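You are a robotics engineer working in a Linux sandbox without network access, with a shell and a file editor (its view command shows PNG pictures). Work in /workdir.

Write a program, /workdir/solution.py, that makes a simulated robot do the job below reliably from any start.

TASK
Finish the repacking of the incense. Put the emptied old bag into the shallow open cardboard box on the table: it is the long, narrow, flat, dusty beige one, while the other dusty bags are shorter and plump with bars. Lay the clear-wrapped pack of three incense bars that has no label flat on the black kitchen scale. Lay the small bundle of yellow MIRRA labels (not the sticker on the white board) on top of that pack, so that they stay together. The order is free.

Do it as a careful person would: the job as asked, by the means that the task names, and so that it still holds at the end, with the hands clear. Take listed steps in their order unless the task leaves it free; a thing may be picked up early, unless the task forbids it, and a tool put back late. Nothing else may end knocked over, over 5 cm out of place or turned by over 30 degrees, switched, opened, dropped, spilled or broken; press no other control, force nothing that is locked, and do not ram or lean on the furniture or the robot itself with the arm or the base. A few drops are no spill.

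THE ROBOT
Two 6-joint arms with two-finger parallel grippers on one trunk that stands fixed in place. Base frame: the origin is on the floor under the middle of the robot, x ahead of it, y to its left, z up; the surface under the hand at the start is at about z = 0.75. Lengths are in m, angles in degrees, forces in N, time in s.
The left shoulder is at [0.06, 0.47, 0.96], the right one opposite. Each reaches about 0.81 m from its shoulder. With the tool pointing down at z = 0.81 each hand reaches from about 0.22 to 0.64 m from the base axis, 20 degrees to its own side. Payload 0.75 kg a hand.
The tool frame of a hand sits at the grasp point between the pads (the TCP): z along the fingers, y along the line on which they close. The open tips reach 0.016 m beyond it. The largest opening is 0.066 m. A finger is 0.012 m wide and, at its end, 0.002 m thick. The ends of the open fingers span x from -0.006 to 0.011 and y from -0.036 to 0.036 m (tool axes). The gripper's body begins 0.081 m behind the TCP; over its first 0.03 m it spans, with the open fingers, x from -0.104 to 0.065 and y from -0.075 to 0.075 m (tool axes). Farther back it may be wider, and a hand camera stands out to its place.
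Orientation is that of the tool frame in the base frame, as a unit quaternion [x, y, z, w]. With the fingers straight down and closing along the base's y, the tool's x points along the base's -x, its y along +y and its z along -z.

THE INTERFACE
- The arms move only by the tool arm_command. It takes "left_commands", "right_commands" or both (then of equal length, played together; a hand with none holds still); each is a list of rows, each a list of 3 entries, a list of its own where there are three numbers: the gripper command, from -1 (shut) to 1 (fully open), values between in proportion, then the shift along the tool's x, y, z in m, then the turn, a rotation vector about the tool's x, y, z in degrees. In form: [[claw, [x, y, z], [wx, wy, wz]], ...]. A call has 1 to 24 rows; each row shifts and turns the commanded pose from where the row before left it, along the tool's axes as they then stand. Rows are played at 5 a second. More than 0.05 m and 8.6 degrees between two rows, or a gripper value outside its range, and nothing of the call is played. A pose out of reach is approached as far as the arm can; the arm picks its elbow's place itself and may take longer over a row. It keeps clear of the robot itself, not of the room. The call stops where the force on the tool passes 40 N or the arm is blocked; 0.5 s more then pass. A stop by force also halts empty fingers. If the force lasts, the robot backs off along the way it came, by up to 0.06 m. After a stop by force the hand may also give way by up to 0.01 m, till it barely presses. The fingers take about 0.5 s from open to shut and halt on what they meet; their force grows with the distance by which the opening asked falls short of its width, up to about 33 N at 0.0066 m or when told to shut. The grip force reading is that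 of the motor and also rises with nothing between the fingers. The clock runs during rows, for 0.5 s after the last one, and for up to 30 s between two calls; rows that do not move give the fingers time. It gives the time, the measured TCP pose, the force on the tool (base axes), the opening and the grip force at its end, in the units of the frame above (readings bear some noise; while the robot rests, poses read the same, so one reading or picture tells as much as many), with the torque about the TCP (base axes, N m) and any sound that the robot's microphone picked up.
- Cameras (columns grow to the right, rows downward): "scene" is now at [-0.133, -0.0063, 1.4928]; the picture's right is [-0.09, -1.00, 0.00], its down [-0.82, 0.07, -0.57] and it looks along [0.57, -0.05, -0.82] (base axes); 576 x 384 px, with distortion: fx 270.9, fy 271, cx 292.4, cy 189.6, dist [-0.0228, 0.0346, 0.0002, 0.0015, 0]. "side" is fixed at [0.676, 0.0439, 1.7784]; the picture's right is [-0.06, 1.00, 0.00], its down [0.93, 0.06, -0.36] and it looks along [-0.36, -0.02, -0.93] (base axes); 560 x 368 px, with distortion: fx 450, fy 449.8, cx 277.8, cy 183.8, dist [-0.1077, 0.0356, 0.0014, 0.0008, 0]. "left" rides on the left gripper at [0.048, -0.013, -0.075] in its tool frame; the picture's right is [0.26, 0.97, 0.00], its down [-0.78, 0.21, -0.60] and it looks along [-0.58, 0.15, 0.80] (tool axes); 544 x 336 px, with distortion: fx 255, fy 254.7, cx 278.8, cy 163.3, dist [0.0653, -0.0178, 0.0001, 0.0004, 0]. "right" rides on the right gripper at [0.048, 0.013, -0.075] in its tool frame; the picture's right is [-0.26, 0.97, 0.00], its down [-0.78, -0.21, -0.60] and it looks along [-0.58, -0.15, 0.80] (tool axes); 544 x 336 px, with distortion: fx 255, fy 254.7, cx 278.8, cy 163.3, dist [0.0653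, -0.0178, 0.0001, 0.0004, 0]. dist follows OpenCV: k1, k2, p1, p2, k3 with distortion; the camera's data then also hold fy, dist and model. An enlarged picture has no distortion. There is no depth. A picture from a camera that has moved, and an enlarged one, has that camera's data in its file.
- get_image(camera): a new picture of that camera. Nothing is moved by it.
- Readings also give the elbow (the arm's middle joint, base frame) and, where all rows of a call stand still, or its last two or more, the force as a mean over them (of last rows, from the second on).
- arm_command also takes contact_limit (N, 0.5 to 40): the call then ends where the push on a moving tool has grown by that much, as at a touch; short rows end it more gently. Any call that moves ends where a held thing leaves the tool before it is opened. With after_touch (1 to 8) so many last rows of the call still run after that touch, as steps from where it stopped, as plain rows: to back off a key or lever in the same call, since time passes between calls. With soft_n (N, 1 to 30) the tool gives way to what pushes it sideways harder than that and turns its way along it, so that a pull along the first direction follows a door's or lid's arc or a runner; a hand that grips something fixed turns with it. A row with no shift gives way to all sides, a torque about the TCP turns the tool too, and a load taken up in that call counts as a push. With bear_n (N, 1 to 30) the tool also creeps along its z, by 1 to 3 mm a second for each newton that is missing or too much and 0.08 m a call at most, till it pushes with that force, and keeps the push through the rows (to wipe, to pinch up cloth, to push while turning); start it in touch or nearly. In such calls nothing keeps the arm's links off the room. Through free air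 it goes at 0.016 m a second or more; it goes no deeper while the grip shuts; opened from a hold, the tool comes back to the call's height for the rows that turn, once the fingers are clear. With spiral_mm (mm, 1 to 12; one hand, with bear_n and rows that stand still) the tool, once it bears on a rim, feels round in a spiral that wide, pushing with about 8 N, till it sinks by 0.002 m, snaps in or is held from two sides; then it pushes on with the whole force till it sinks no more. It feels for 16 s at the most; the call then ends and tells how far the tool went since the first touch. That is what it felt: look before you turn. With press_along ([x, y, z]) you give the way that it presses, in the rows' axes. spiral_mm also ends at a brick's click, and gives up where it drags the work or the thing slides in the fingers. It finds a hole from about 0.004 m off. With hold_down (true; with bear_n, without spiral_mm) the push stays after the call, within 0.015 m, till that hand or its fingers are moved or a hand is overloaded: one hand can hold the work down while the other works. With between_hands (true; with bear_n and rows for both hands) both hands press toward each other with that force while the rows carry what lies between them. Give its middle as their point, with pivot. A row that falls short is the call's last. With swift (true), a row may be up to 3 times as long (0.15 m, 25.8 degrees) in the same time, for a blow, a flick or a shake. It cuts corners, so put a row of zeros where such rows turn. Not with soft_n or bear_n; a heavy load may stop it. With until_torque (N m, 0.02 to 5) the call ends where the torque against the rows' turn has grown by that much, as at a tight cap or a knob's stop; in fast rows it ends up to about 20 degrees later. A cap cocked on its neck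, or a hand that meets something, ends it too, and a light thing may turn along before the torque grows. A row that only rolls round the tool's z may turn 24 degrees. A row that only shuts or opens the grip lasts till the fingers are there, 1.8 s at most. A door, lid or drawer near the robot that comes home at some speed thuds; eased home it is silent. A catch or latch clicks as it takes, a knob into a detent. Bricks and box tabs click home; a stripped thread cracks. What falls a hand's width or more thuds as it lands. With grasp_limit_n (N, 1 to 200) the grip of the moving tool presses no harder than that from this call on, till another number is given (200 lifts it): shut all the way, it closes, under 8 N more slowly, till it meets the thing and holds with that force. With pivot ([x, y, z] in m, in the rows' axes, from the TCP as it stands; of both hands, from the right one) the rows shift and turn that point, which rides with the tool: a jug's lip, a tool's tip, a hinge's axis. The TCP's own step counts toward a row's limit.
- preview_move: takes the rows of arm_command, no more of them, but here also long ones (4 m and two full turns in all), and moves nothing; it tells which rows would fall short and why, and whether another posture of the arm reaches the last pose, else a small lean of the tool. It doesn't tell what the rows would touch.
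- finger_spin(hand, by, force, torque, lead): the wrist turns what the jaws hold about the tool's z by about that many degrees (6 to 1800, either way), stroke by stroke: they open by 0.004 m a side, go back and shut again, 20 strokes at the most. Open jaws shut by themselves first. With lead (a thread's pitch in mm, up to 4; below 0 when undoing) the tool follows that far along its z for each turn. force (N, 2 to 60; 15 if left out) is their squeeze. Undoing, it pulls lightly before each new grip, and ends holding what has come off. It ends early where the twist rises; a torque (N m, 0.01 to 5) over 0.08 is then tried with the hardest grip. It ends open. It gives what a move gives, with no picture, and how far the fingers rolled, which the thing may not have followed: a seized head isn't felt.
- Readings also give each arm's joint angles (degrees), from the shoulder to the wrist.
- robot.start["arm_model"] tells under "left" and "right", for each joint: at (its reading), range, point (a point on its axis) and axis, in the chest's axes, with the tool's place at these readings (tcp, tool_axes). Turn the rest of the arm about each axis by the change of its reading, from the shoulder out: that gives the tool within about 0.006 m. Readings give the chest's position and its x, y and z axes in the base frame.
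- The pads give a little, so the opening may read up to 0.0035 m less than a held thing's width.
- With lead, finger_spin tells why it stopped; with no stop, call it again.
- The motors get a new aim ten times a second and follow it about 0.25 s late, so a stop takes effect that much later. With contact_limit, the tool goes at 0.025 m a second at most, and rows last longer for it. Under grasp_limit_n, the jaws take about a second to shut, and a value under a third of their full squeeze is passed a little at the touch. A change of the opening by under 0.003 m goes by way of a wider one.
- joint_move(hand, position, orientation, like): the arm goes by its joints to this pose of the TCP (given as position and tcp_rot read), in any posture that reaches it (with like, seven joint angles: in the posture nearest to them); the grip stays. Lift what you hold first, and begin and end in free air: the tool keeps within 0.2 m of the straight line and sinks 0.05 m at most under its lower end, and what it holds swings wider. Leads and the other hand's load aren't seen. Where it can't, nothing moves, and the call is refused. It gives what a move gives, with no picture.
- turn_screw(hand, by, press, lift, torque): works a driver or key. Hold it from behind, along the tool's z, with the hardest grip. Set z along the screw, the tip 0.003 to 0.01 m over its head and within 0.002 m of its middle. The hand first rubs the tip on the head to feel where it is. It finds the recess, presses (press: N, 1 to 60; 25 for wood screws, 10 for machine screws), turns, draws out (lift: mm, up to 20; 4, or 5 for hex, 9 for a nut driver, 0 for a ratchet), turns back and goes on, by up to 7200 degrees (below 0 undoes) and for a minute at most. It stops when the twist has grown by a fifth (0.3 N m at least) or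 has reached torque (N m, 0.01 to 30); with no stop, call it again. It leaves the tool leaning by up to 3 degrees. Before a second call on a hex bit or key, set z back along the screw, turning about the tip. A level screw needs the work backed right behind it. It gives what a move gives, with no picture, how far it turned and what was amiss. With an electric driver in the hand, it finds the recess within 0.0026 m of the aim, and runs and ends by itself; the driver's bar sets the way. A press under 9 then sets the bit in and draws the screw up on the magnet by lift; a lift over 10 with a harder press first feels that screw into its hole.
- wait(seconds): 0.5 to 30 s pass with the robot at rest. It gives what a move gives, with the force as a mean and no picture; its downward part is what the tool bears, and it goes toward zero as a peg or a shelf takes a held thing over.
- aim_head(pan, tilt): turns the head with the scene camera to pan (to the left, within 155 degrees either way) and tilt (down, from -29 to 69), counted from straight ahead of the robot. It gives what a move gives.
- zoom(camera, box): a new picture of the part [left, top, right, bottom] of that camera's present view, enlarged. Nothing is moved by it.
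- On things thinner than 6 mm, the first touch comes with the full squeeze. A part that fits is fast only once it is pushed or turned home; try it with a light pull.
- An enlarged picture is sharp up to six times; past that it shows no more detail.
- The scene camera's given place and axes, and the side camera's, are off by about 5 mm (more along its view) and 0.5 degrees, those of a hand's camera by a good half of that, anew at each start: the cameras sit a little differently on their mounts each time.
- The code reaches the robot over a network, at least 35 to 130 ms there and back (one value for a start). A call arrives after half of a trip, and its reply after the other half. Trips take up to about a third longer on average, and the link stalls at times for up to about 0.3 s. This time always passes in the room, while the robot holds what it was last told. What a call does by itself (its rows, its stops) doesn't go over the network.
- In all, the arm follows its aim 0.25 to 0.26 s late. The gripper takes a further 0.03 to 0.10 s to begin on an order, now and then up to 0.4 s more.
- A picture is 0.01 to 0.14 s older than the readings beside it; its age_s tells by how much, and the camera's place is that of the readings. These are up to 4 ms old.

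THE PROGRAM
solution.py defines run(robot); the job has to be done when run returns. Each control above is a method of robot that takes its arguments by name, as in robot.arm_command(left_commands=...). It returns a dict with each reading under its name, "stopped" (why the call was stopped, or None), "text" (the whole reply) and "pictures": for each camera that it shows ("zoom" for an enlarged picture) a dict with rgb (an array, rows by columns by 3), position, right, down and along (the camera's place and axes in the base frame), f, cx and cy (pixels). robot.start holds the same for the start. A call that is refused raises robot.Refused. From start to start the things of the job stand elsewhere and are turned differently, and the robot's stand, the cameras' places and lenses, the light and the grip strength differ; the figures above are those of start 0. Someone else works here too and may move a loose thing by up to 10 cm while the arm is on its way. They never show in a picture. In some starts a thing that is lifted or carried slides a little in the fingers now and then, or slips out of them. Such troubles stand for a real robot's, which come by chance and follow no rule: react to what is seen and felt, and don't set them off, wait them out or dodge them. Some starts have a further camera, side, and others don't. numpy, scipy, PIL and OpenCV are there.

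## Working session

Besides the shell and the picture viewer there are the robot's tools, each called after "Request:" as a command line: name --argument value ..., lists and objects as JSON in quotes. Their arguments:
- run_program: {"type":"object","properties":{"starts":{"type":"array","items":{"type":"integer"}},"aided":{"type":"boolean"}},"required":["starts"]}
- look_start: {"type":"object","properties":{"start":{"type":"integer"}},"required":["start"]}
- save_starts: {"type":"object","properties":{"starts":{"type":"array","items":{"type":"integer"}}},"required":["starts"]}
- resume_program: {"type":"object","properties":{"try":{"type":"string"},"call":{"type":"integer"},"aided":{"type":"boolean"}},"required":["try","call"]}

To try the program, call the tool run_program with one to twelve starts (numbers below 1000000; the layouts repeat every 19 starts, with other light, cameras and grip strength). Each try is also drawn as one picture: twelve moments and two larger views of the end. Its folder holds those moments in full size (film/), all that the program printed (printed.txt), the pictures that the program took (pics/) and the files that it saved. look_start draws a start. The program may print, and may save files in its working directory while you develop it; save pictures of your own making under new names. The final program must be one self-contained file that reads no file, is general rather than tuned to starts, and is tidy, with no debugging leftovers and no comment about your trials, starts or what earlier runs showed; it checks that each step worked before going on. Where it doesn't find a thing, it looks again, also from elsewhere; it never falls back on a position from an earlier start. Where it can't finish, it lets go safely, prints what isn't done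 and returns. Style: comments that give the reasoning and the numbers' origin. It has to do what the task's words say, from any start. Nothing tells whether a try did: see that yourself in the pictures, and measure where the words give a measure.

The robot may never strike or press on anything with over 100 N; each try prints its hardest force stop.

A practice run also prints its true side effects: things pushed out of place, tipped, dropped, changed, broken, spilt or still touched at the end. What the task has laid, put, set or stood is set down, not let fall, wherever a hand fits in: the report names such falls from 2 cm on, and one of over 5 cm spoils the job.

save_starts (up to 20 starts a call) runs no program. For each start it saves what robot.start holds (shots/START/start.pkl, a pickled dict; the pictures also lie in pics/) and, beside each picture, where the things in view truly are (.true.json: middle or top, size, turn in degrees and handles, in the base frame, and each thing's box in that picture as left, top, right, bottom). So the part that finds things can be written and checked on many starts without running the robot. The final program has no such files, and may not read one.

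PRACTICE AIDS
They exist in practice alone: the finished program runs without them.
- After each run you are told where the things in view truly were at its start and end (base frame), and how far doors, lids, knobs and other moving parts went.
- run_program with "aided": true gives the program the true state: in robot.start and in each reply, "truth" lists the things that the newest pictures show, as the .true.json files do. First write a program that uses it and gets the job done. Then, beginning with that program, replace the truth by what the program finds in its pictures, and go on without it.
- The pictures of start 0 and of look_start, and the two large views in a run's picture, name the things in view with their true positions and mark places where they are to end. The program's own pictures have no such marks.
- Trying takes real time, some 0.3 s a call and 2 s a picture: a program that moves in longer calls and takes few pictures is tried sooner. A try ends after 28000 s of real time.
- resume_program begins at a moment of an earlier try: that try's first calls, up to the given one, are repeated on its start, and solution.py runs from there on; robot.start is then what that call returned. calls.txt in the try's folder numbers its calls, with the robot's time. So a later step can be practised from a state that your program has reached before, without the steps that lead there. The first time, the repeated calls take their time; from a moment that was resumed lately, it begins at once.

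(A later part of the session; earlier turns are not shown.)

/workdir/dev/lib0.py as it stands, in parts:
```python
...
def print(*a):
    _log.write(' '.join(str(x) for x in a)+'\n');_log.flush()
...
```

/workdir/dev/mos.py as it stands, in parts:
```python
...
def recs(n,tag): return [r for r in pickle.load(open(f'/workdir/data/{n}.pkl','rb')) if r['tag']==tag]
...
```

View /workdir/dev/sheet.png

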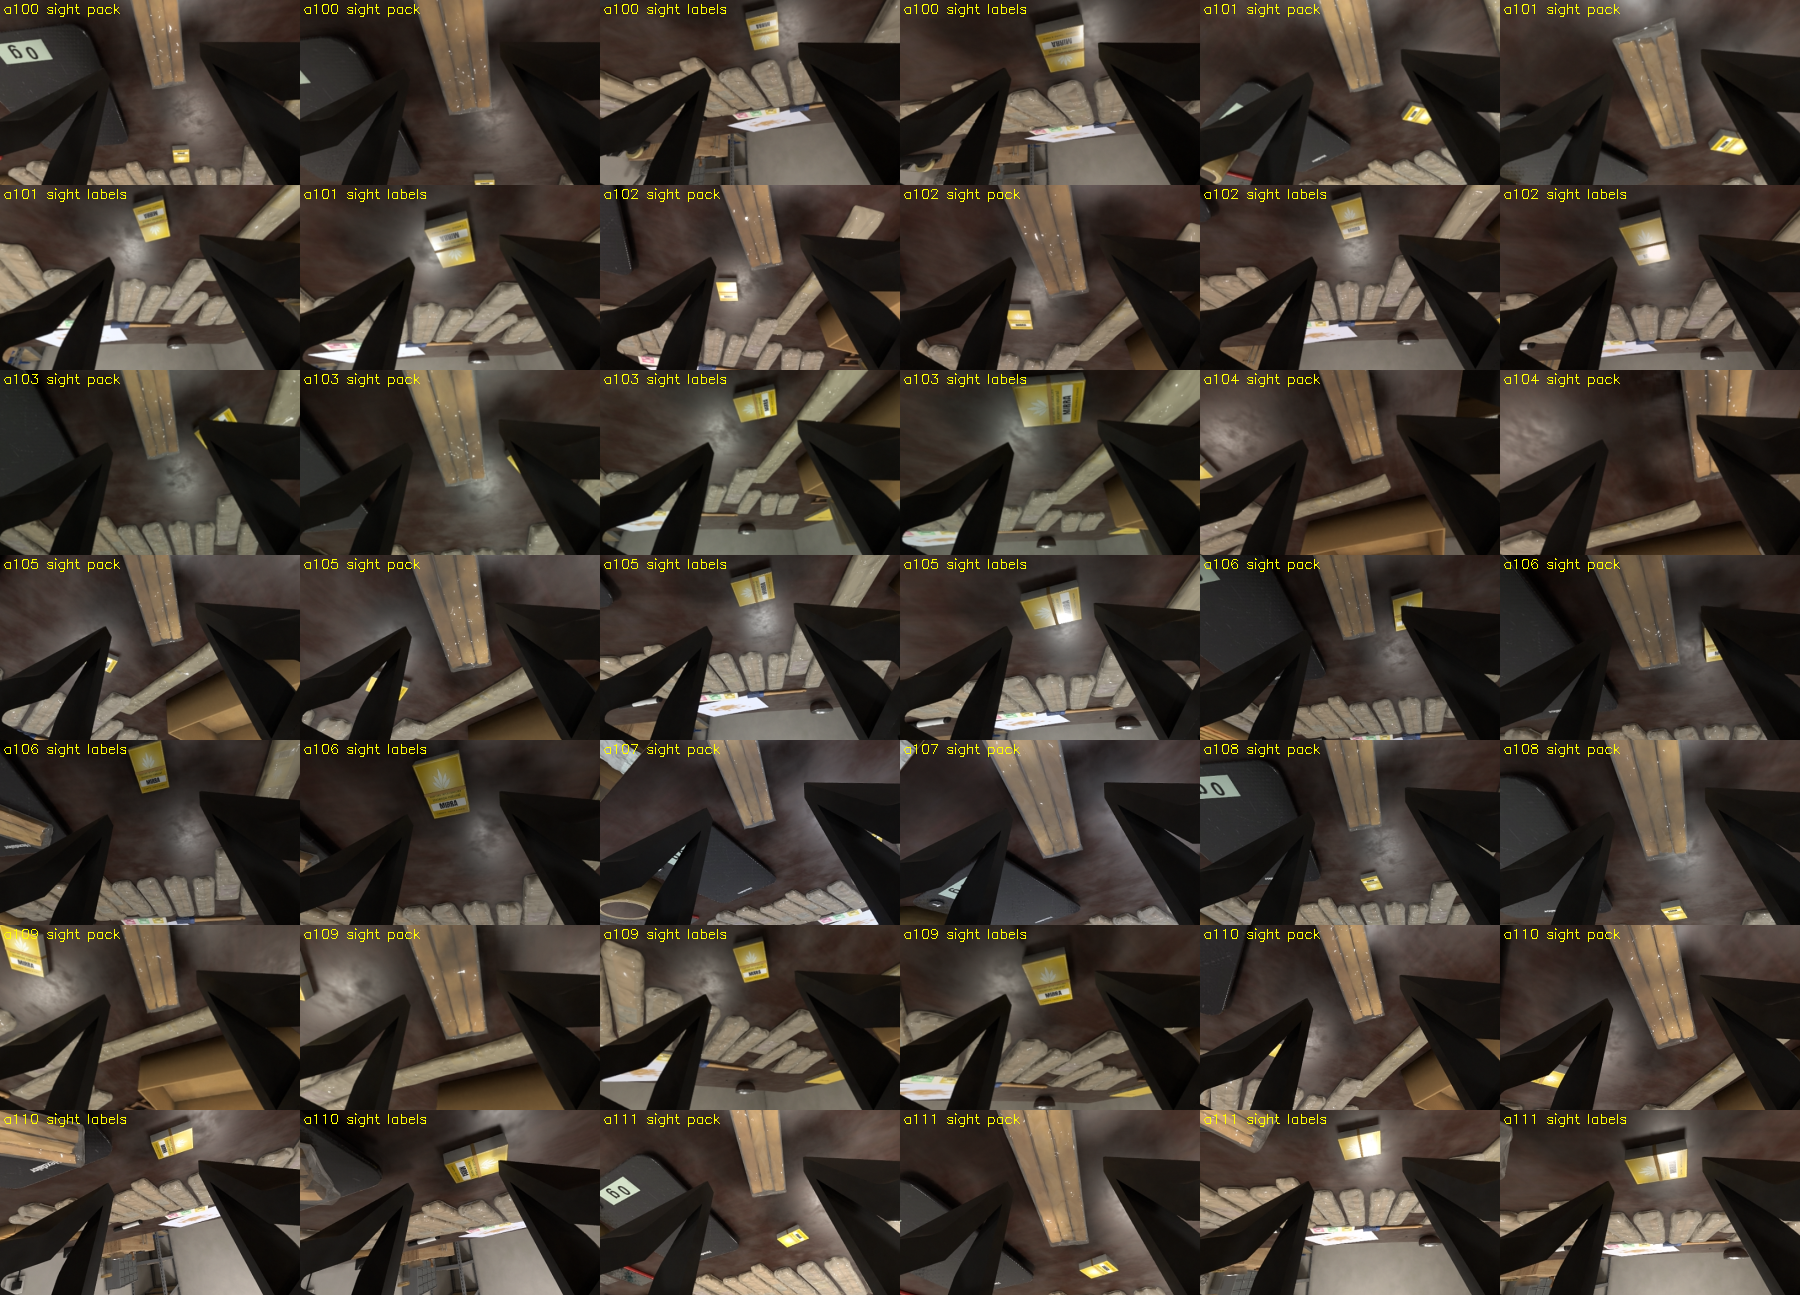

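```bash
cd /workdir; ls; ls dev data | head -150; cat dev/m4.py
```

```text
__pycache__
data
dev
pics
runs
shots
solution.py
start0
data:
a100.log
a100.pkl
a101.log
a101.pkl
a102.log
a102.pkl
a103.log
a103.pkl
a104.log
a104.pkl
a105.log
a105.pkl
a106.log
a106.pkl
a107.log
a107.pkl
a108.log
a108.pkl
a109.log
a109.pkl
a110.log
a110.pkl
a111.log
a111.pkl
b100.log
b100.pkl
b101.log
b101.pkl
b102.log
b102.pkl
b103.log
b103.pkl
b104.log
b104.pkl
b105.log
b105.pkl
b106.log
b106.pkl
b107.log
b107.pkl
b108.log
b108.pkl
b109.log
b109.pkl
b110.log
b110.pkl
b111.log
b111.pkl
c100.log
c100.pkl
c101.log
c101.pkl
c102.log
c102.pkl
c103.log
c103.pkl
c104.log
c104.pkl
c105.log
c105.pkl
c106.log
c106.pkl
c107.log
c107.pkl
c108.log
c108.pkl
c109.log
c109.pkl
c110.log
c110.pkl
c111.log
c111.pkl
d108.log
d108.pkl
d109.log
d109.pkl
d110.log
d110.pkl
d111.log
d111.pkl
d112.log
d112.pkl
d113.log
d113.pkl
d114.log
d114.pkl
d115.log
d115.pkl
d116.log
d116.pkl
d117.log
d117.pkl
d118.log
d118.pkl
d119.log
d119.pkl

dev:
brief.py
e1.py
e2.py
e3.py
e4.py
e5.py
e6.py
e7.py
fake.py
keep.sh
last.sh
lib0.py
list.py
m0.png
m1.py
m18.png
m2.py
m3.py
m4.py
m9.png
mos.py
ortho.py
s1.png
sheet.png
sheet.py
show.py
import pickle
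from collections import namedtuple
import cv2
import numpy as np
from scipy.spatial.transform import Rotation

TABLE = 0.75
UP = np.array([0.0, 0.0, 1.0])
Size = namedtuple("Size", "length width height")
Spot = namedtuple("Spot", "xy angle")
PACK = Size(0.166, 0.049, 0.012)
LABELS = Size(0.048, 0.034, 0.011)
SCALE = Size(0.22, 0.17, 0.018)
BOX = Size(0.26, 0.22, 0.07)
BAG = Size(0.30, 0.042, 0.005)

class Trouble(Exception):
    pass

def unit(angle):
    return np.array([np.cos(np.radians(angle)), np.sin(np.radians(angle))])
def bearing(vector):
    return np.degrees(np.arctan2(vector[1], vector[0]))
def wrap(angle, period=360.0):
    return (angle + period / 2) % period - period / 2
def tool_axes(heading, tilt):
    y = np.append(unit(heading + 90), 0.0)
    z = np.append(np.sin(np.radians(tilt)) * unit(heading), -np.cos(np.radians(tilt)))
    return np.column_stack([np.cross(y, z), y, z])
def tcp_at(xy, z, heading, tilt):
    axes = tool_axes(heading, tilt)
    return np.append(xy, z + 0.0085 * abs(axes[2, 0])) - 0.016 * axes[:, 2] - 0.0025 * axes[:, 0]

class Hand:
    def __init__(self, robot, side):
        self.robot, self.side = robot, side
        self.sign = 1 if side == "left" else -1
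        self.shoulder = np.array([0.06, 0.47 * self.sign, 0.96])
        self.claw, self.rows = 1.0, []
        self.read(robot.start)
        self.rebase()
    def read(self, reply):
        self.place = np.array(reply[self.side + "_position"])
        self.axes = Rotation.from_quat(reply[self.side + "_tcp_rot"]).as_matrix()
        self.gap = reply[self.side + "_finger_gap"]
    def rebase(self):
        self.aim, self.aim_axes = self.place.copy(), self.axes.copy()
        self.heading = bearing(self.axes[:2, 1]) - 90
        self.heading = wrap(self.heading + 45 * self.sign) - 45 * self.sign
        self.tilt = np.degrees(np.arctan2(self.axes[:2, 2] @ unit(self.heading), -self.axes[2, 2]))
    def least_tilt(self, xy, z, heading):
        for tilt in range(0, 70):
            wrist = tcp_at(xy, z, heading, tilt) - 0.2 * tool_axes(heading, tilt)[:, 2]
            if np.linalg.norm(wrist - self.shoulder) < 0.584:
                return tilt
        return 70
    def to(self, place, heading=None, tilt=None, step=0.048, rows=1):
        heading = self.heading if heading is None else heading
        tilt = self.tilt if tilt is None else tilt
        slack = np.degrees(Rotation.from_matrix(self.aim_axes.T @ tool_axes(self.heading, self.tilt)).magnitude())
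        swing = np.hypot(heading - self.heading, tilt - self.tilt)
        count = int(np.ceil(max(rows, np.linalg.norm(place - self.aim) / step, swing / max(8.4 - slack, 1.0))))
        for pose in np.linspace([*self.aim, self.heading, self.tilt], [*place, heading, tilt], count + 1)[1:]:
            axes = tool_axes(*pose[3:])
            turn = Rotation.from_matrix(self.aim_axes.T @ axes).as_rotvec(degrees=True)
            turn *= min(1.0, 8.5 / max(np.linalg.norm(turn), 1e-9))
            self.rows.append([self.claw, (self.aim_axes.T @ (pose[:3] - self.aim)).tolist(), turn.tolist()])
            self.aim, self.aim_axes = pose[:3], self.aim_axes @ Rotation.from_rotvec(turn, degrees=True).as_matrix()
        self.heading, self.tilt = heading, tilt
    def tips_to(self, xy, z, heading=None, tilt=None, **pace):
        heading = self.heading if heading is None else heading
        tilt = self.tilt if tilt is None else tilt
        self.to(tcp_at(xy, z, heading, tilt), heading, tilt, **pace)
    def set_gap(self, gap):
        self.claw = float(np.clip(gap / 0.033 - 1, -1, 1))
    def stay(self, rows=1):
        self.rows += [[self.claw, [0, 0, 0], [0, 0, 0]]] * rows

def play(*hands, **options):
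    count = max(len(hand.rows) for hand in hands)
    for hand in hands:
        hand.stay(count - len(hand.rows))
    queues = {hand.side + "_commands": hand.rows for hand in hands}
    for hand in hands:
        hand.rows = []
    for first in range(0, count, 24):
        reply = hands[0].robot.arm_command(**{name: rows[first:first + 24] for name, rows in queues.items()}, **options)
        for hand in hands:
            hand.read(reply)
            note(hand, reply)
        if reply["stopped"]:
            for hand in hands:
                hand.rebase()
            raise Trouble(reply["stopped"])

def park(*hands):
    for hand in hands:
        if hand.aim[2] < TABLE + 0.16:
            hand.to(np.append(hand.aim[:2], TABLE + 0.16))
        hand.set_gap(0.066)
        hand.to(np.array([0.30, 0.45 * hand.sign, 1.08]), 0.0, 0.0)
    play(*hands)

def choose_grasp(hand, spot, size):
    radial = bearing(spot.xy - hand.shoulder[:2])
    options = []
    for quarter in range(4):
        across = size.length if quarter % 2 else size.width
        off = wrap(spot.angle + 90 * quarter - radial)
        if across < 0.055 and abs(off) < 100:
            for skew in (0, 7, 14):
                heading = radial + off - np.sign(off) * skew
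                tilt = max(hand.least_tilt(spot.xy, z, heading) for z in (TABLE, TABLE + 0.06))
                cost = tilt + 0.05 * abs(off) + 10 * (quarter % 2) + 0.6 * skew
                options.append((cost, heading, tilt, across))
    return min(options)[1:]

def land(hand, xy):
    floor = tcp_at(xy, TABLE, hand.heading, hand.tilt)
    hand.to(floor + 0.012 * UP)
    hand.to(floor - 0.013 * UP, rows=2)
    hand.stay()
    hand.to(floor + 0.002 * UP)
    play(hand)
    log('   landed', round((hand.place[2] - floor[2]) * 1000, 1))
    return hand.place[2] - floor[2]

def pick(hand, spot, size, name):
    heading, tilt, across = choose_grasp(hand, spot, size)
    log('pick', name, hand.side, spot, heading, tilt, across)
    hand.set_gap(0.066)
    for height in (0.085, 0.028):
        back = -np.tan(np.radians(tilt)) * height * unit(heading)
        if hand.aim[2] > TABLE + 0.2:
            hand.tips_to(spot.xy + back, TABLE + 0.13, heading, tilt)
        hand.tips_to(spot.xy + back, TABLE + height, heading, tilt)
        play(hand)
        seen = sight(hand, spot, size, TABLE, name)
        heading += wrap(seen.angle - spot.angle, 180)
        spot = seen
    hand.set_gap(across + 0.024)
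    hand.tips_to(spot.xy, TABLE + 0.022, heading, tilt)
    rest = land(hand, spot.xy)
    snap(hand, 'landed ' + name)
    hand.set_gap(0)
    hand.stay()
    hand.tips_to(spot.xy, TABLE + 0.055, rows=2)
    play(hand)
    snap(hand, 'lifted ' + name)
    if abs(hand.gap - across) > 0.006:
        raise Trouble("no hold")
    return rest

def put(hand, xy, heading, level, rest, name):
    width = hand.gap
    hand.tips_to(xy, level + 0.034, heading)
    play(hand)
    snap(hand, 'carried ' + name)
    goal = tcp_at(xy, level + rest, hand.heading, hand.tilt)
    hand.to(goal - 0.009 * UP, step=0.015)
    play(hand)
    for _ in range(3):
        above = hand.place[2] - goal[2]
        log('   above', round(above * 1000, 1))
        if above < 0.002:
            break
        hand.to(hand.aim - 0.005 * UP)
        play(hand)
        if above - (hand.place[2] - goal[2]) < 0.001:
            break
    hand.set_gap(width + 0.016)
    hand.to(goal)
    hand.stay()
    hand.to(goal + 0.045 * UP, rows=2)
    hand.set_gap(0.066)
    hand.tips_to(xy - 0.03 * unit(heading), level + 0.11)
    play(hand)
    snap(hand, 'put ' + name)

def stow_bag(hand, bag, box, V):
    step, H, J, I = V
    along = unit(bag.angle)
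    grip = bag.xy + 0.028 * along
    heading = bag.angle
    tilt = hand.least_tilt(grip, TABLE + 0.03, heading)
    log('bag', grip, heading, tilt, V)
    hand.set_gap(0.066)
    back = -0.03 * along
    hand.tips_to(grip + back, TABLE + 0.16, heading, hand.least_tilt(grip + back, TABLE + 0.16, heading))
    hand.tips_to(grip + back, TABLE + 0.10, heading, hand.least_tilt(grip + back, TABLE + 0.10, heading))
    play(hand)
    snap(hand, 'hover bag')
    hand.set_gap(0.054)
    hand.tips_to(grip, TABLE + 0.03, heading, tilt)
    play(hand)
    snap(hand, 'low bag')
    land(hand, grip)
    hand.set_gap(0)
    hand.stay()
    play(hand)
    a = wrap(box.angle, 180); out, left = unit(a), unit(a + 90)
    corner = box.xy + 0.123 * out - 0.103 * left
    at = lambda i, j: corner - i * out + j * left
    way = [(grip + 0.025 * along, 0.84, heading), (at(-0.035, -0.03), H, -10), (at(-0.03, J), H, -30),
           (at(I, J + 0.025), H, -32), (at(I + 0.025, J + 0.035), 0.78, -32)]
    for k, (xy, z, h) in enumerate(way):
        for attempt in range(5):
            hand.tips_to(xy, z, h, max(min(tilt, 25), hand.least_tilt(xy, z, h)), step=step)
            try:
                play(hand); break
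            except Trouble as e:
                print('W', k, str(e)[60:80])
                if hand.gap < 0.0006: raise
        if k > 1: watch(hand.robot, 'W%d' % k, corner)
        if k in (0, 3): snap(hand, 'W%d bag' % k)
    hand.set_gap(0.04)
    hand.stay(2)
    hand.to(hand.aim + 0.11 * UP, rows=3)
    hand.set_gap(0.066)
    hand.to(np.array([0.30, 0.45, 1.08]), 0.0, 0.0)
    play(hand)
    watch(hand.robot, 'end', corner)

# ---- dev stub
np.set_printoptions(precision=4, suppress=True, linewidth=200)
_log = open('log.txt', 'w'); REC = []; TRUTH = {}; SC = {}
def log(*a):
    _log.write(' '.join(str(x) for x in a) + '\n'); _log.flush()
def note(hand, r):
    log(f"{hand.side[0]} t={r['time']} p={hand.place} err={((hand.place-hand.aim)*1000).round(1)} h={hand.heading:.0f} a={hand.tilt:.0f} F={r[hand.side+'_contact_force']} gap={hand.gap} gf={r[hand.side+'_grasp_force']} {(r['stopped'] or '')[:150]}")
def keep(tag, r, cam, hand=None):
    for t in r.get('truth', []): TRUTH[t['name']] = t
    REC.append(dict(tag=tag, pic=r['pictures'][cam], truth=r.get('truth'), all=dict(TRUTH), hand=hand and dict(side=hand.side, place=hand.place, axes=hand.axes, gap=hand.gap, heading=hand.heading, tilt=hand.tilt)))
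    return r['pictures'][cam]
def snap(hand, tag):
    return keep(tag, hand.robot.get_image(camera=hand.side), hand.side, hand)
NAMES = dict(pack='unlabelled incense pack', labels='bundle of mirra labels')
def true_spot(n):
    t = TRUTH[NAMES.get(n, n)]; return Spot(np.array(t['centre'][:2]), t['yaw'] + 90)
def sight(hand, spot, size, level, name):
    snap(hand, 'sight ' + name); s = true_spot(name)
    if np.linalg.norm(s.xy - spot.xy) > 0.005: log('MOVED', spot, s)
    return s
def zoom_at(robot, cam, P, f, tag):
    pic = SC[cam]; d = np.array(P) - pic['position']; z = d @ pic['along']
    u, v = pic['cx'] + pic['f'] * (d @ pic['right']) / z, pic['cy'] + pic['f'] * (d @ pic['down']) / z
    H, W = pic['rgb'].shape[:2]; w = W * pic['f'] / f / 2; h = H * pic['f'] / f / 2
    u = np.clip(u, w, W - w); v = np.clip(v, h, H - h)
    r = robot.zoom(camera=cam, box=[int(u - w), int(v - h), int(u + w), int(v + h)]); keep(tag, r, 'zoom'); return r
def watch(robot, tag, corner):
    r = zoom_at(robot, 'side' if 'side' in SC else 'scene', [*corner, 0.8], 1100, 'watch ' + tag)
    for t in r['truth']:
        if t['name'] in ('empty dusty bag', 'dusty pino bag', 'open order box', 'pino incense bar'): log('    ', tag, t['name'], t['centre'], t.get('corners', t.get('yaw')), t.get('top_z'))
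def survey(robot, tag):
    for y in (0.35, 0, -0.35): zoom_at(robot, 'scene', [0.48, y, 0.75], 800, tag)
def run(robot):
    try: job(robot)
    except Trouble as e: log('TROUBLE', e); print('TROUBLE', e)
    finally: pickle.dump(REC, open('rec.pkl', 'wb'))
def job(robot):
    keys = [.1161,.1394,.136,.1481,.0988,.1429,.0925,.2292,.1016,.112,.1881,.1187,.0587,.0912,.2092,.0798,.1353,.1015,.0851,.0848]
    k = int(np.argmin(abs(np.array(keys) - robot.start['left_position'][1])))
    k -= 8; V = [(0.015, 0.028)[k % 2], (0.915, 0.925, 0.935)[k % 3], (0.05, 0.065)[k // 2 % 2], (0.05, 0.065)[k // 6]]; print(V)
    for t in robot.start['truth']: TRUTH[t['name']] = t
    left, right = Hand(robot, 'left'), Hand(robot, 'right')
    park(left, right)
    robot.aim_head(pan=0, tilt=50)
    SC['scene'] = keep('scene', robot.get_image(camera='scene'), 'scene')
    if 'side' in robot.start['pictures']: SC['side'] = robot.start['pictures']['side']
    box = true_spot('open order box')
    cs = np.array(TRUTH['empty dusty bag']['corners'])[:, :2]; o = np.argsort(cs[:, 0]); n, f = cs[o[:2]].mean(0), cs[o[2:]].mean(0)
    bag = Spot((n + f) / 2, bearing(f - n))
    stow_bag(left, bag, box, V)
    survey(robot, 'final')
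```

```bash
cd /workdir; diff dev/m1.py dev/m4.py; cat dev/mos.py dev/ortho.py dev/show.py dev/keep.sh dev/fake.py
```

```text
79c79
< def play(*hands):
---
> def play(*hands, **options):
87c87
<         reply = hands[0].robot.arm_command(**{name: rows[first:first + 24] for name, rows in queues.items()})
---
>         reply = hands[0].robot.arm_command(**{name: rows[first:first + 24] for name, rows in queues.items()}, **options)
180a181
>     step, H, J, I = V
182c183
<     grip = bag.xy - 0.085 * along
---
>     grip = bag.xy + 0.028 * along
184c185
<     tilt = hand.least_tilt(grip, TABLE + 0.1, heading)
---
>     tilt = hand.least_tilt(grip, TABLE + 0.03, heading)
187,188c188,190
<     hand.tips_to(grip, TABLE + 0.16, heading, tilt)
<     hand.tips_to(grip, TABLE + 0.11)
---
>     back = -0.03 * along
>     hand.tips_to(grip + back, TABLE + 0.16, heading, hand.least_tilt(grip + back, TABLE + 0.16, heading))
>     hand.tips_to(grip + back, TABLE + 0.10, heading, hand.least_tilt(grip + back, TABLE + 0.10, heading))
191,192c193,194
<     hand.set_gap(0.052)
<     hand.tips_to(grip, TABLE + 0.035)
---
>     hand.set_gap(0.054)
>     hand.tips_to(grip, TABLE + 0.03, heading, tilt)
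198d199
<     hand.tips_to(grip + 0.005 * along, TABLE + 0.05, rows=2)
200,210c201,205
<     snap(hand, 'lifted bag')
<     if hand.gap < 0.0008:
<         raise Trouble('no bag')
<     joint = grip + 0.185 * along
<     corners = [box.xy + a * 0.123 * unit(box.angle) + b * 0.103 * unit(box.angle + 90) for a in (-1, 1) for b in (-1, 1)]
<     corner = min(corners, key=lambda c: np.linalg.norm(c - joint))
<     inward = (box.xy - corner) / np.linalg.norm(box.xy - corner)
<     back = bearing(-inward)
<     H, u3, u5 = V
<     way = [(grip + 0.07 * along, 0.93, heading - 15), (joint + 0.02 * inward, H, back), (corner + u3 * inward, H, back),
<            (corner + 0.12 * inward, 0.95, back), (corner + (u5 - 0.02) * inward, 0.84, back), (corner + u5 * inward, 0.765, back)]
---
>     a = wrap(box.angle, 180); out, left = unit(a), unit(a + 90)
>     corner = box.xy + 0.123 * out - 0.103 * left
>     at = lambda i, j: corner - i * out + j * left
>     way = [(grip + 0.025 * along, 0.84, heading), (at(-0.035, -0.03), H, -10), (at(-0.03, J), H, -30),
>            (at(I, J + 0.025), H, -32), (at(I + 0.025, J + 0.035), 0.78, -32)]
212,217c207,216
<         hand.tips_to(xy, z, h, hand.least_tilt(xy, z, h), step=0.035)
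<         if k in (1, 2, 3, 5):
<             play(hand)
<             watch(hand.robot, 'W%d' % k, corner)
<             snap(hand, 'W%d bag' % k)
<     hand.set_gap(0.05)
---
>         for attempt in range(5):
>             hand.tips_to(xy, z, h, max(min(tilt, 25), hand.least_tilt(xy, z, h)), step=step)
>             try:
>                 play(hand); break
>             except Trouble as e:
>                 print('W', k, str(e)[60:80])
>                 if hand.gap < 0.0006: raise
>         if k > 1: watch(hand.robot, 'W%d' % k, corner)
>         if k in (0, 3): snap(hand, 'W%d bag' % k)
>     hand.set_gap(0.04)
219c218
<     hand.to(hand.aim + 0.06 * UP, rows=2)
---
>     hand.to(hand.aim + 0.11 * UP, rows=3)
221c220
<     hand.tips_to(box.xy - 0.03 * unit(back), TABLE + 0.2)
---
>     hand.to(np.array([0.30, 0.45, 1.08]), 0.0, 0.0)
223d221
<     snap(hand, 'put bag')
232c230
<     log(f"{hand.side[0]} t={r['time']} p={hand.place} err={((hand.place-hand.aim)*1000).round(1)} h={hand.heading:.0f} a={hand.tilt:.0f} F={r[hand.side+'_contact_force']} gap={hand.gap} {(r['stopped'] or '')[:150]}")
---
>     log(f"{hand.side[0]} t={r['time']} p={hand.place} err={((hand.place-hand.aim)*1000).round(1)} h={hand.heading:.0f} a={hand.tilt:.0f} F={r[hand.side+'_contact_force']} gap={hand.gap} gf={r[hand.side+'_grasp_force']} {(r['stopped'] or '')[:150]}")
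265c263
<     V = [(1.01,.10,.20),(1.04,.10,.20),(0.98,.13,.20),(1.01,.14,.21),(1.04,.07,.18),(1.01,.10,.22)][k % 6]
---
>     k -= 8; V = [(0.015, 0.028)[k % 2], (0.915, 0.925, 0.935)[k % 3], (0.05, 0.065)[k // 2 % 2], (0.05, 0.065)[k // 6]]; print(V)
269c267
<     r = robot.aim_head(pan=0, tilt=50); log('head', r['time'], list(r.get('pictures', {})))
---
>     robot.aim_head(pan=0, tilt=50)
272,274c270
<     survey(robot, 'survey')
<     pan = np.array(TRUTH['kitchen scale']['centre'][:2]) + [0.018, 0]
<     box = true_spot('open order box'); pack0 = true_spot('pack')
---
>     box = true_spot('open order box')
277,291d272
<     try:
<         rest = pick(right, pack0, PACK, 'pack')
<         put(right, pan, 45, TABLE + 0.018, rest, 'pack')
<         lab = true_spot('labels')
<         if choose_grasp(right, lab, LABELS)[1] > 44:
<             park(right)
<             rest = pick(left, lab, LABELS, 'labels')
<             put(left, pack0.xy, left.heading, TABLE, rest, 'labels')
<             park(left)
<             lab = true_spot('labels')
<         rest = pick(right, lab, LABELS, 'labels')
<         put(right, true_spot('pack').xy, 45, TABLE + 0.030, rest, 'labels')
<     except Trouble as e:
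<         log('TROUBLE', e); print('TROUBLE', e)
<     park(left, right)
293d273
<     park(left)
import sys,pickle,cv2,numpy as np
sys.path.insert(0,'/workdir/dev')
from show import grid,lab
from ortho import ortho
def recs(n,tag): return [r for r in pickle.load(open(f'/workdir/data/{n}.pkl','rb')) if r['tag']==tag]
if __name__=='__main__':
    tag=sys.argv[1];ims=[lab(ortho([r['pic'] for r in recs(n,tag)],res=0.002,X=(0.2,0.85),Y=(-0.6,0.55)),n) for n in sys.argv[2:]]
    grid(ims,3)
import json,glob,cv2,numpy as np
def load(f):
    j=json.load(open(f[:-4]+'.json'));j['rgb']=cv2.imread(f)[:,:,::-1].copy();return j
def ortho(pics,z=0.76,res=0.002,X=(0.2,0.95),Y=(-0.6,0.65)):
    xs=np.arange(X[1],X[0],-res);ys=np.arange(Y[1],Y[0],-res)
    P=np.stack([*np.meshgrid(xs,ys,indexing='ij'),np.full((len(xs),len(ys)),z)],-1)
    out=np.zeros(P.shape,np.uint8)
    for p in pics:
        d=P-p['position'];w=d@np.array(p['along']);u=p['cx']+p['f']*(d@np.array(p['right']))/w;v=p['cy']+p['f']*(d@np.array(p['down']))/w
        H,W=p['rgb'].shape[:2];m=(u>0)&(u<W-1)&(v>0)&(v<H-1)
        out[m]=cv2.remap(p['rgb'],u.astype('f4'),v.astype('f4'),1)[m]
    return out
RUNS=[f'runs/006_start{i}' for i in range(1,5)]+[f'runs/007_start{i}' for i in range(5,17)]
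if __name__=='__main__':
    ims=[]
    for r in RUNS:
        pics=[load(f'{r}/pics/{i:03d}_zoom.png') for i in range(4,11)]
        o=ortho(pics,res=0.003).copy();cv2.putText(o,r[-7:],(3,14),0,0.5,(0,255,255),1);ims.append(o)
    cv2.imwrite('dev/sheet.png',np.vstack([np.hstack(ims[i:i+4]) for i in range(0,16,4)])[:,:,::-1])
import sys,pickle,cv2,numpy as np
def grid(ims,cols,out='/workdir/dev/sheet.png'):
    h=max(i.shape[0] for i in ims);w=max(i.shape[1] for i in ims);cs=[]
    for i in ims:
        c=np.zeros((h,w,3),np.uint8);c[:i.shape[0],:i.shape[1]]=i;cs.append(c)
    while len(cs)%cols:cs.append(cs[0]*0)
    cv2.imwrite(out,np.vstack([np.hstack(cs[i:i+cols]) for i in range(0,len(cs),cols)])[:,:,::-1])
def lab(im,t):
    im=np.ascontiguousarray(im);cv2.putText(im,t,(3,13),0,0.45,(255,255,0),1);return im
if __name__=='__main__':
    cols,w=int(sys.argv[1]),int(sys.argv[2]);tags=sys.argv[3].split(',');ims=[]
    for n in sys.argv[4:]:
        for r in pickle.load(open(f'/workdir/data/{n}.pkl','rb')):
            if r['tag'] in tags:
                im=r['pic']['rgb'];k=w/im.shape[1];ims.append(lab(cv2.resize(im,None,fx=k,fy=k,interpolation=cv2.INTER_AREA),n+' '+r['tag']))
    grid(ims,cols)
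#!/bin/bash
# keep.sh RUN PREFIX
for d in /workdir/runs/$1_start*; do n=${d##*start}; cp $d/rec.pkl /workdir/data/$2$n.pkl 2>/dev/null; cp $d/log.txt /workdir/data/$2$n.log 2>/dev/null; done
import sys,pickle,numpy as np,json,glob,os
os.makedirs('/tmp/t',exist_ok=True);os.chdir('/tmp/t')
sys.path.insert(0,'/workdir');sys.path.insert(0,'/workdir/dev')
import solution as S
from scipy.spatial.transform import Rotation as Ro
class Fake:
    def __init__(s,n):
        s.start=pickle.load(open(f'/workdir/shots/{n}/start.pkl','rb'));T={}
        for f in glob.glob(f'/workdir/shots/{n}/pics/*.true.json'):
            for it in json.load(open(f))['things']:T[it['name']]=it
        s.start['truth']=list(T.values());s.r=dict(s.start);s.r['stopped']=None;s.r['pictures']=dict(s.start['pictures'],zoom=s.start['pictures']['scene']);s.t=0
    def arm_command(s,**kw):
        for h in('left','right'):
            rows=kw.get(h+'_commands')
            if not rows:continue
            assert len(rows)<=24
            p=np.array(s.r[h+'_position']);R=Ro.from_quat(s.r[h+'_tcp_rot'])
            for g,d,w in rows:
                assert np.linalg.norm(d)<=0.05 and np.linalg.norm(w)<=8.6,(d,w)
                p=p+R.apply(d);R=R*Ro.from_rotvec(w,degrees=True)
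            s.r[h+'_position']=p;s.r[h+'_tcp_rot']=R.as_quat();s.r[h+'_finger_gap']=(g+1)*0.033 if g>-1 else s.w(s.r[h+'_finger_gap']);n=len(rows)
        s.t+=n*.2+.65;s.r['time']=round(s.t,1);return s.r
    def w(s,g):return 0.048 if g>0.065 else 0.034 if g>0.055 else g
    def aim_head(s,**k):return s.r
    get_image=zoom=aim_head
for n in range(108,120):
    f=Fake(n);S.run(f);print(n,f.t)
os.system('grep -E "^(pick|bag)" log.txt | cut -c1-200; tail -22 log.txt | cut -c1-130')
```

```bash
cd /workdir; python dev/mos.py survey a100 a101 a102 a103 a104 a105 a106 a107 a108; python - <<'E'
import sys; sys.path.insert(0,'dev')
from mos import recs
for n in range(100,112):
    r=recs(f'a{n}','scene')[0]
    print(n,[(k[:10],[round(x,3) for x in t['centre']],t.get('yaw')) for k,t in r['all'].items() if k in('unlabelled incense pack','bundle of mirra labels','kitchen scale','open order box')])
print([ (k,t.get('centre'),t.get('size')) for k,t in r['all'].items()])
E
```

```text
100 [('unlabelled', [0.36, -0.135, 0.756], 94.0), ('bundle of ', [0.626, -0.117, 0.755], -89.0), ('kitchen sc', [0.45, -0.3, 0.759], -90.0), ('open order', [0.418, 0.226, 0.787], -89.0)]
101 [('unlabelled', [0.384, -0.078, 0.756], 66.0), ('bundle of ', [0.561, -0.073, 0.755], -55.0), ('open order', [0.418, 0.226, 0.787], -89.0), ('kitchen sc', [0.45, -0.3, 0.759], -90.0)]
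102 [('unlabelled', [0.403, -0.077, 0.756], -54.0), ('bundle of ', [0.545, -0.071, 0.755], 111.0), ('open order', [0.418, 0.226, 0.787], -89.0), ('kitchen sc', [0.45, -0.3, 0.759], -90.0)]
103 [('unlabelled', [0.417, -0.047, 0.756], 97.0), ('bundle of ', [0.46, 0.035, 0.755], -143.0), ('kitchen sc', [0.45, -0.25, 0.759], -90.0), ('open order', [0.418, 0.276, 0.787], -89.0)]
104 [('unlabelled', [0.375, -0.096, 0.756], -2.0), ('bundle of ', [0.622, -0.085, 0.755], -9.0), ('open order', [0.418, 0.226, 0.787], -89.0), ('kitchen sc', [0.45, -0.3, 0.759], -90.0)]
105 [('unlabelled', [0.394, -0.082, 0.756], -29.0), ('bundle of ', [0.544, -0.059, 0.755], -165.0), ('kitchen sc', [0.45, -0.3, 0.759], -90.0), ('open order', [0.418, 0.226, 0.787], -89.0)]
106 [('unlabelled', [0.404, -0.146, 0.756], 92.0), ('bundle of ', [0.457, -0.076, 0.755], 95.0), ('kitchen sc', [0.45, -0.3, 0.759], -90.0), ('open order', [0.418, 0.226, 0.787], -89.0)]
107 [('unlabelled', [0.379, 0.015, 0.756], 69.0), ('bundle of ', [0.617, 0.122, 0.755], -101.0), ('open order', [0.468, 0.376, 0.787], -89.0), ('kitchen sc', [0.5, -0.15, 0.759], -90.0)]
108 [('unlabelled', [0.361, -0.134, 0.756], -84.0), ('bundle of ', [0.59, -0.117, 0.755], -73.0), ('open order', [0.418, 0.226, 0.787], -89.0), ('kitchen sc', [0.45, -0.3, 0.759], -90.0)]
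109 [('unlabelled', [0.45, -0.063, 0.756], 171.0), ('bundle of ', [0.584, -0.116, 0.755], 140.0), ('open order', [0.418, 0.226, 0.787], -89.0), ('kitchen sc', [0.45, -0.3, 0.759], -90.0)]
110 [('unlabelled', [0.454, -0.057, 0.756], -38.0), ('bundle of ', [0.638, -0.105, 0.755], -2.0), ('open order', [0.456, 0.272, 0.787], -92.0), ('kitchen sc', [0.5, -0.25, 0.759], -90.0)]
111 [('unlabelled', [0.438, -0.093, 0.756], -106.0), ('bundle of ', [0.63, -0.118, 0.755], -166.0), ('open order', [0.468, 0.226, 0.787], -89.0), ('kitchen sc', [0.5, -0.3, 0.759], -90.0)]
[('empty dusty bag', [0.554, 0.067, 0.756], None), ('order box', None, [0.206, 0.246]), ('unlabelled incense pack', [0.438, -0.093, 0.756], [0.049, 0.166, 0.012]), ('kitchen scale pan', None, [0.146, 0.14]), ('bundle of mirra labels', [0.63, -0.118, 0.755], [0.034, 0.048, 0.011]), ('open order box', [0.468, 0.226, 0.787], [0.22, 0.26, 0.07]), ('label slip', [0.529, 0.065, 0.751], None), ('kitchen scale tare button', [0.414, -0.355, 0.769], None), ('kitchen scale', [0.5, -0.3, 0.759], [0.17, 0.22, 0.018]), ('sealed bundle of cellophane bags', [0.454, 0.421, 0.752], None), ('new cellophane bag', [0.488, -0.675, 0.75], None), ('packing tape roll', [0.437, -0.471, 0.774], [0.095, 0.094, 0.048]), ('crumpled empty bag', [0.509, 0.482, 0.757], None), ('mobile phone', [0.575, -0.565, 0.754], [0.073, 0.152, 0.009])]
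```

View /workdir/dev/sheet.png

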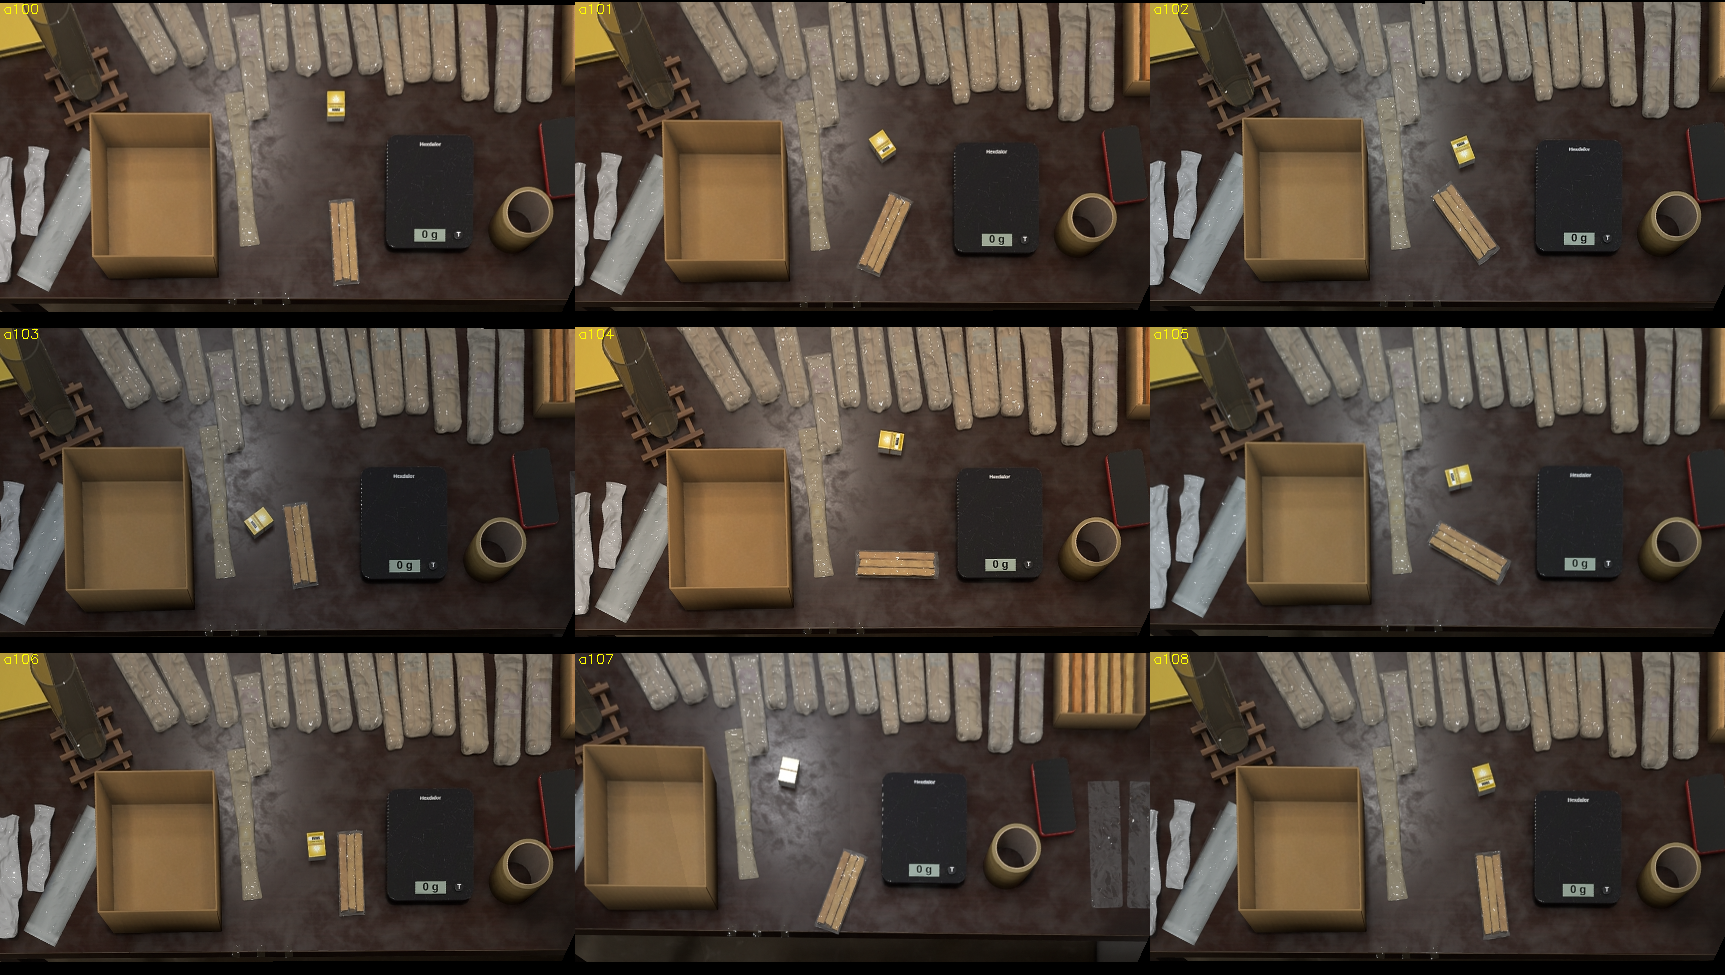

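```bash
cd /workdir; python dev/show.py 6 320 "sight pack,landed pack,carried pack,put pack,sight labels,landed labels,carried labels,put labels" a100 a101 a104 a108
```

```text
(no output)
```

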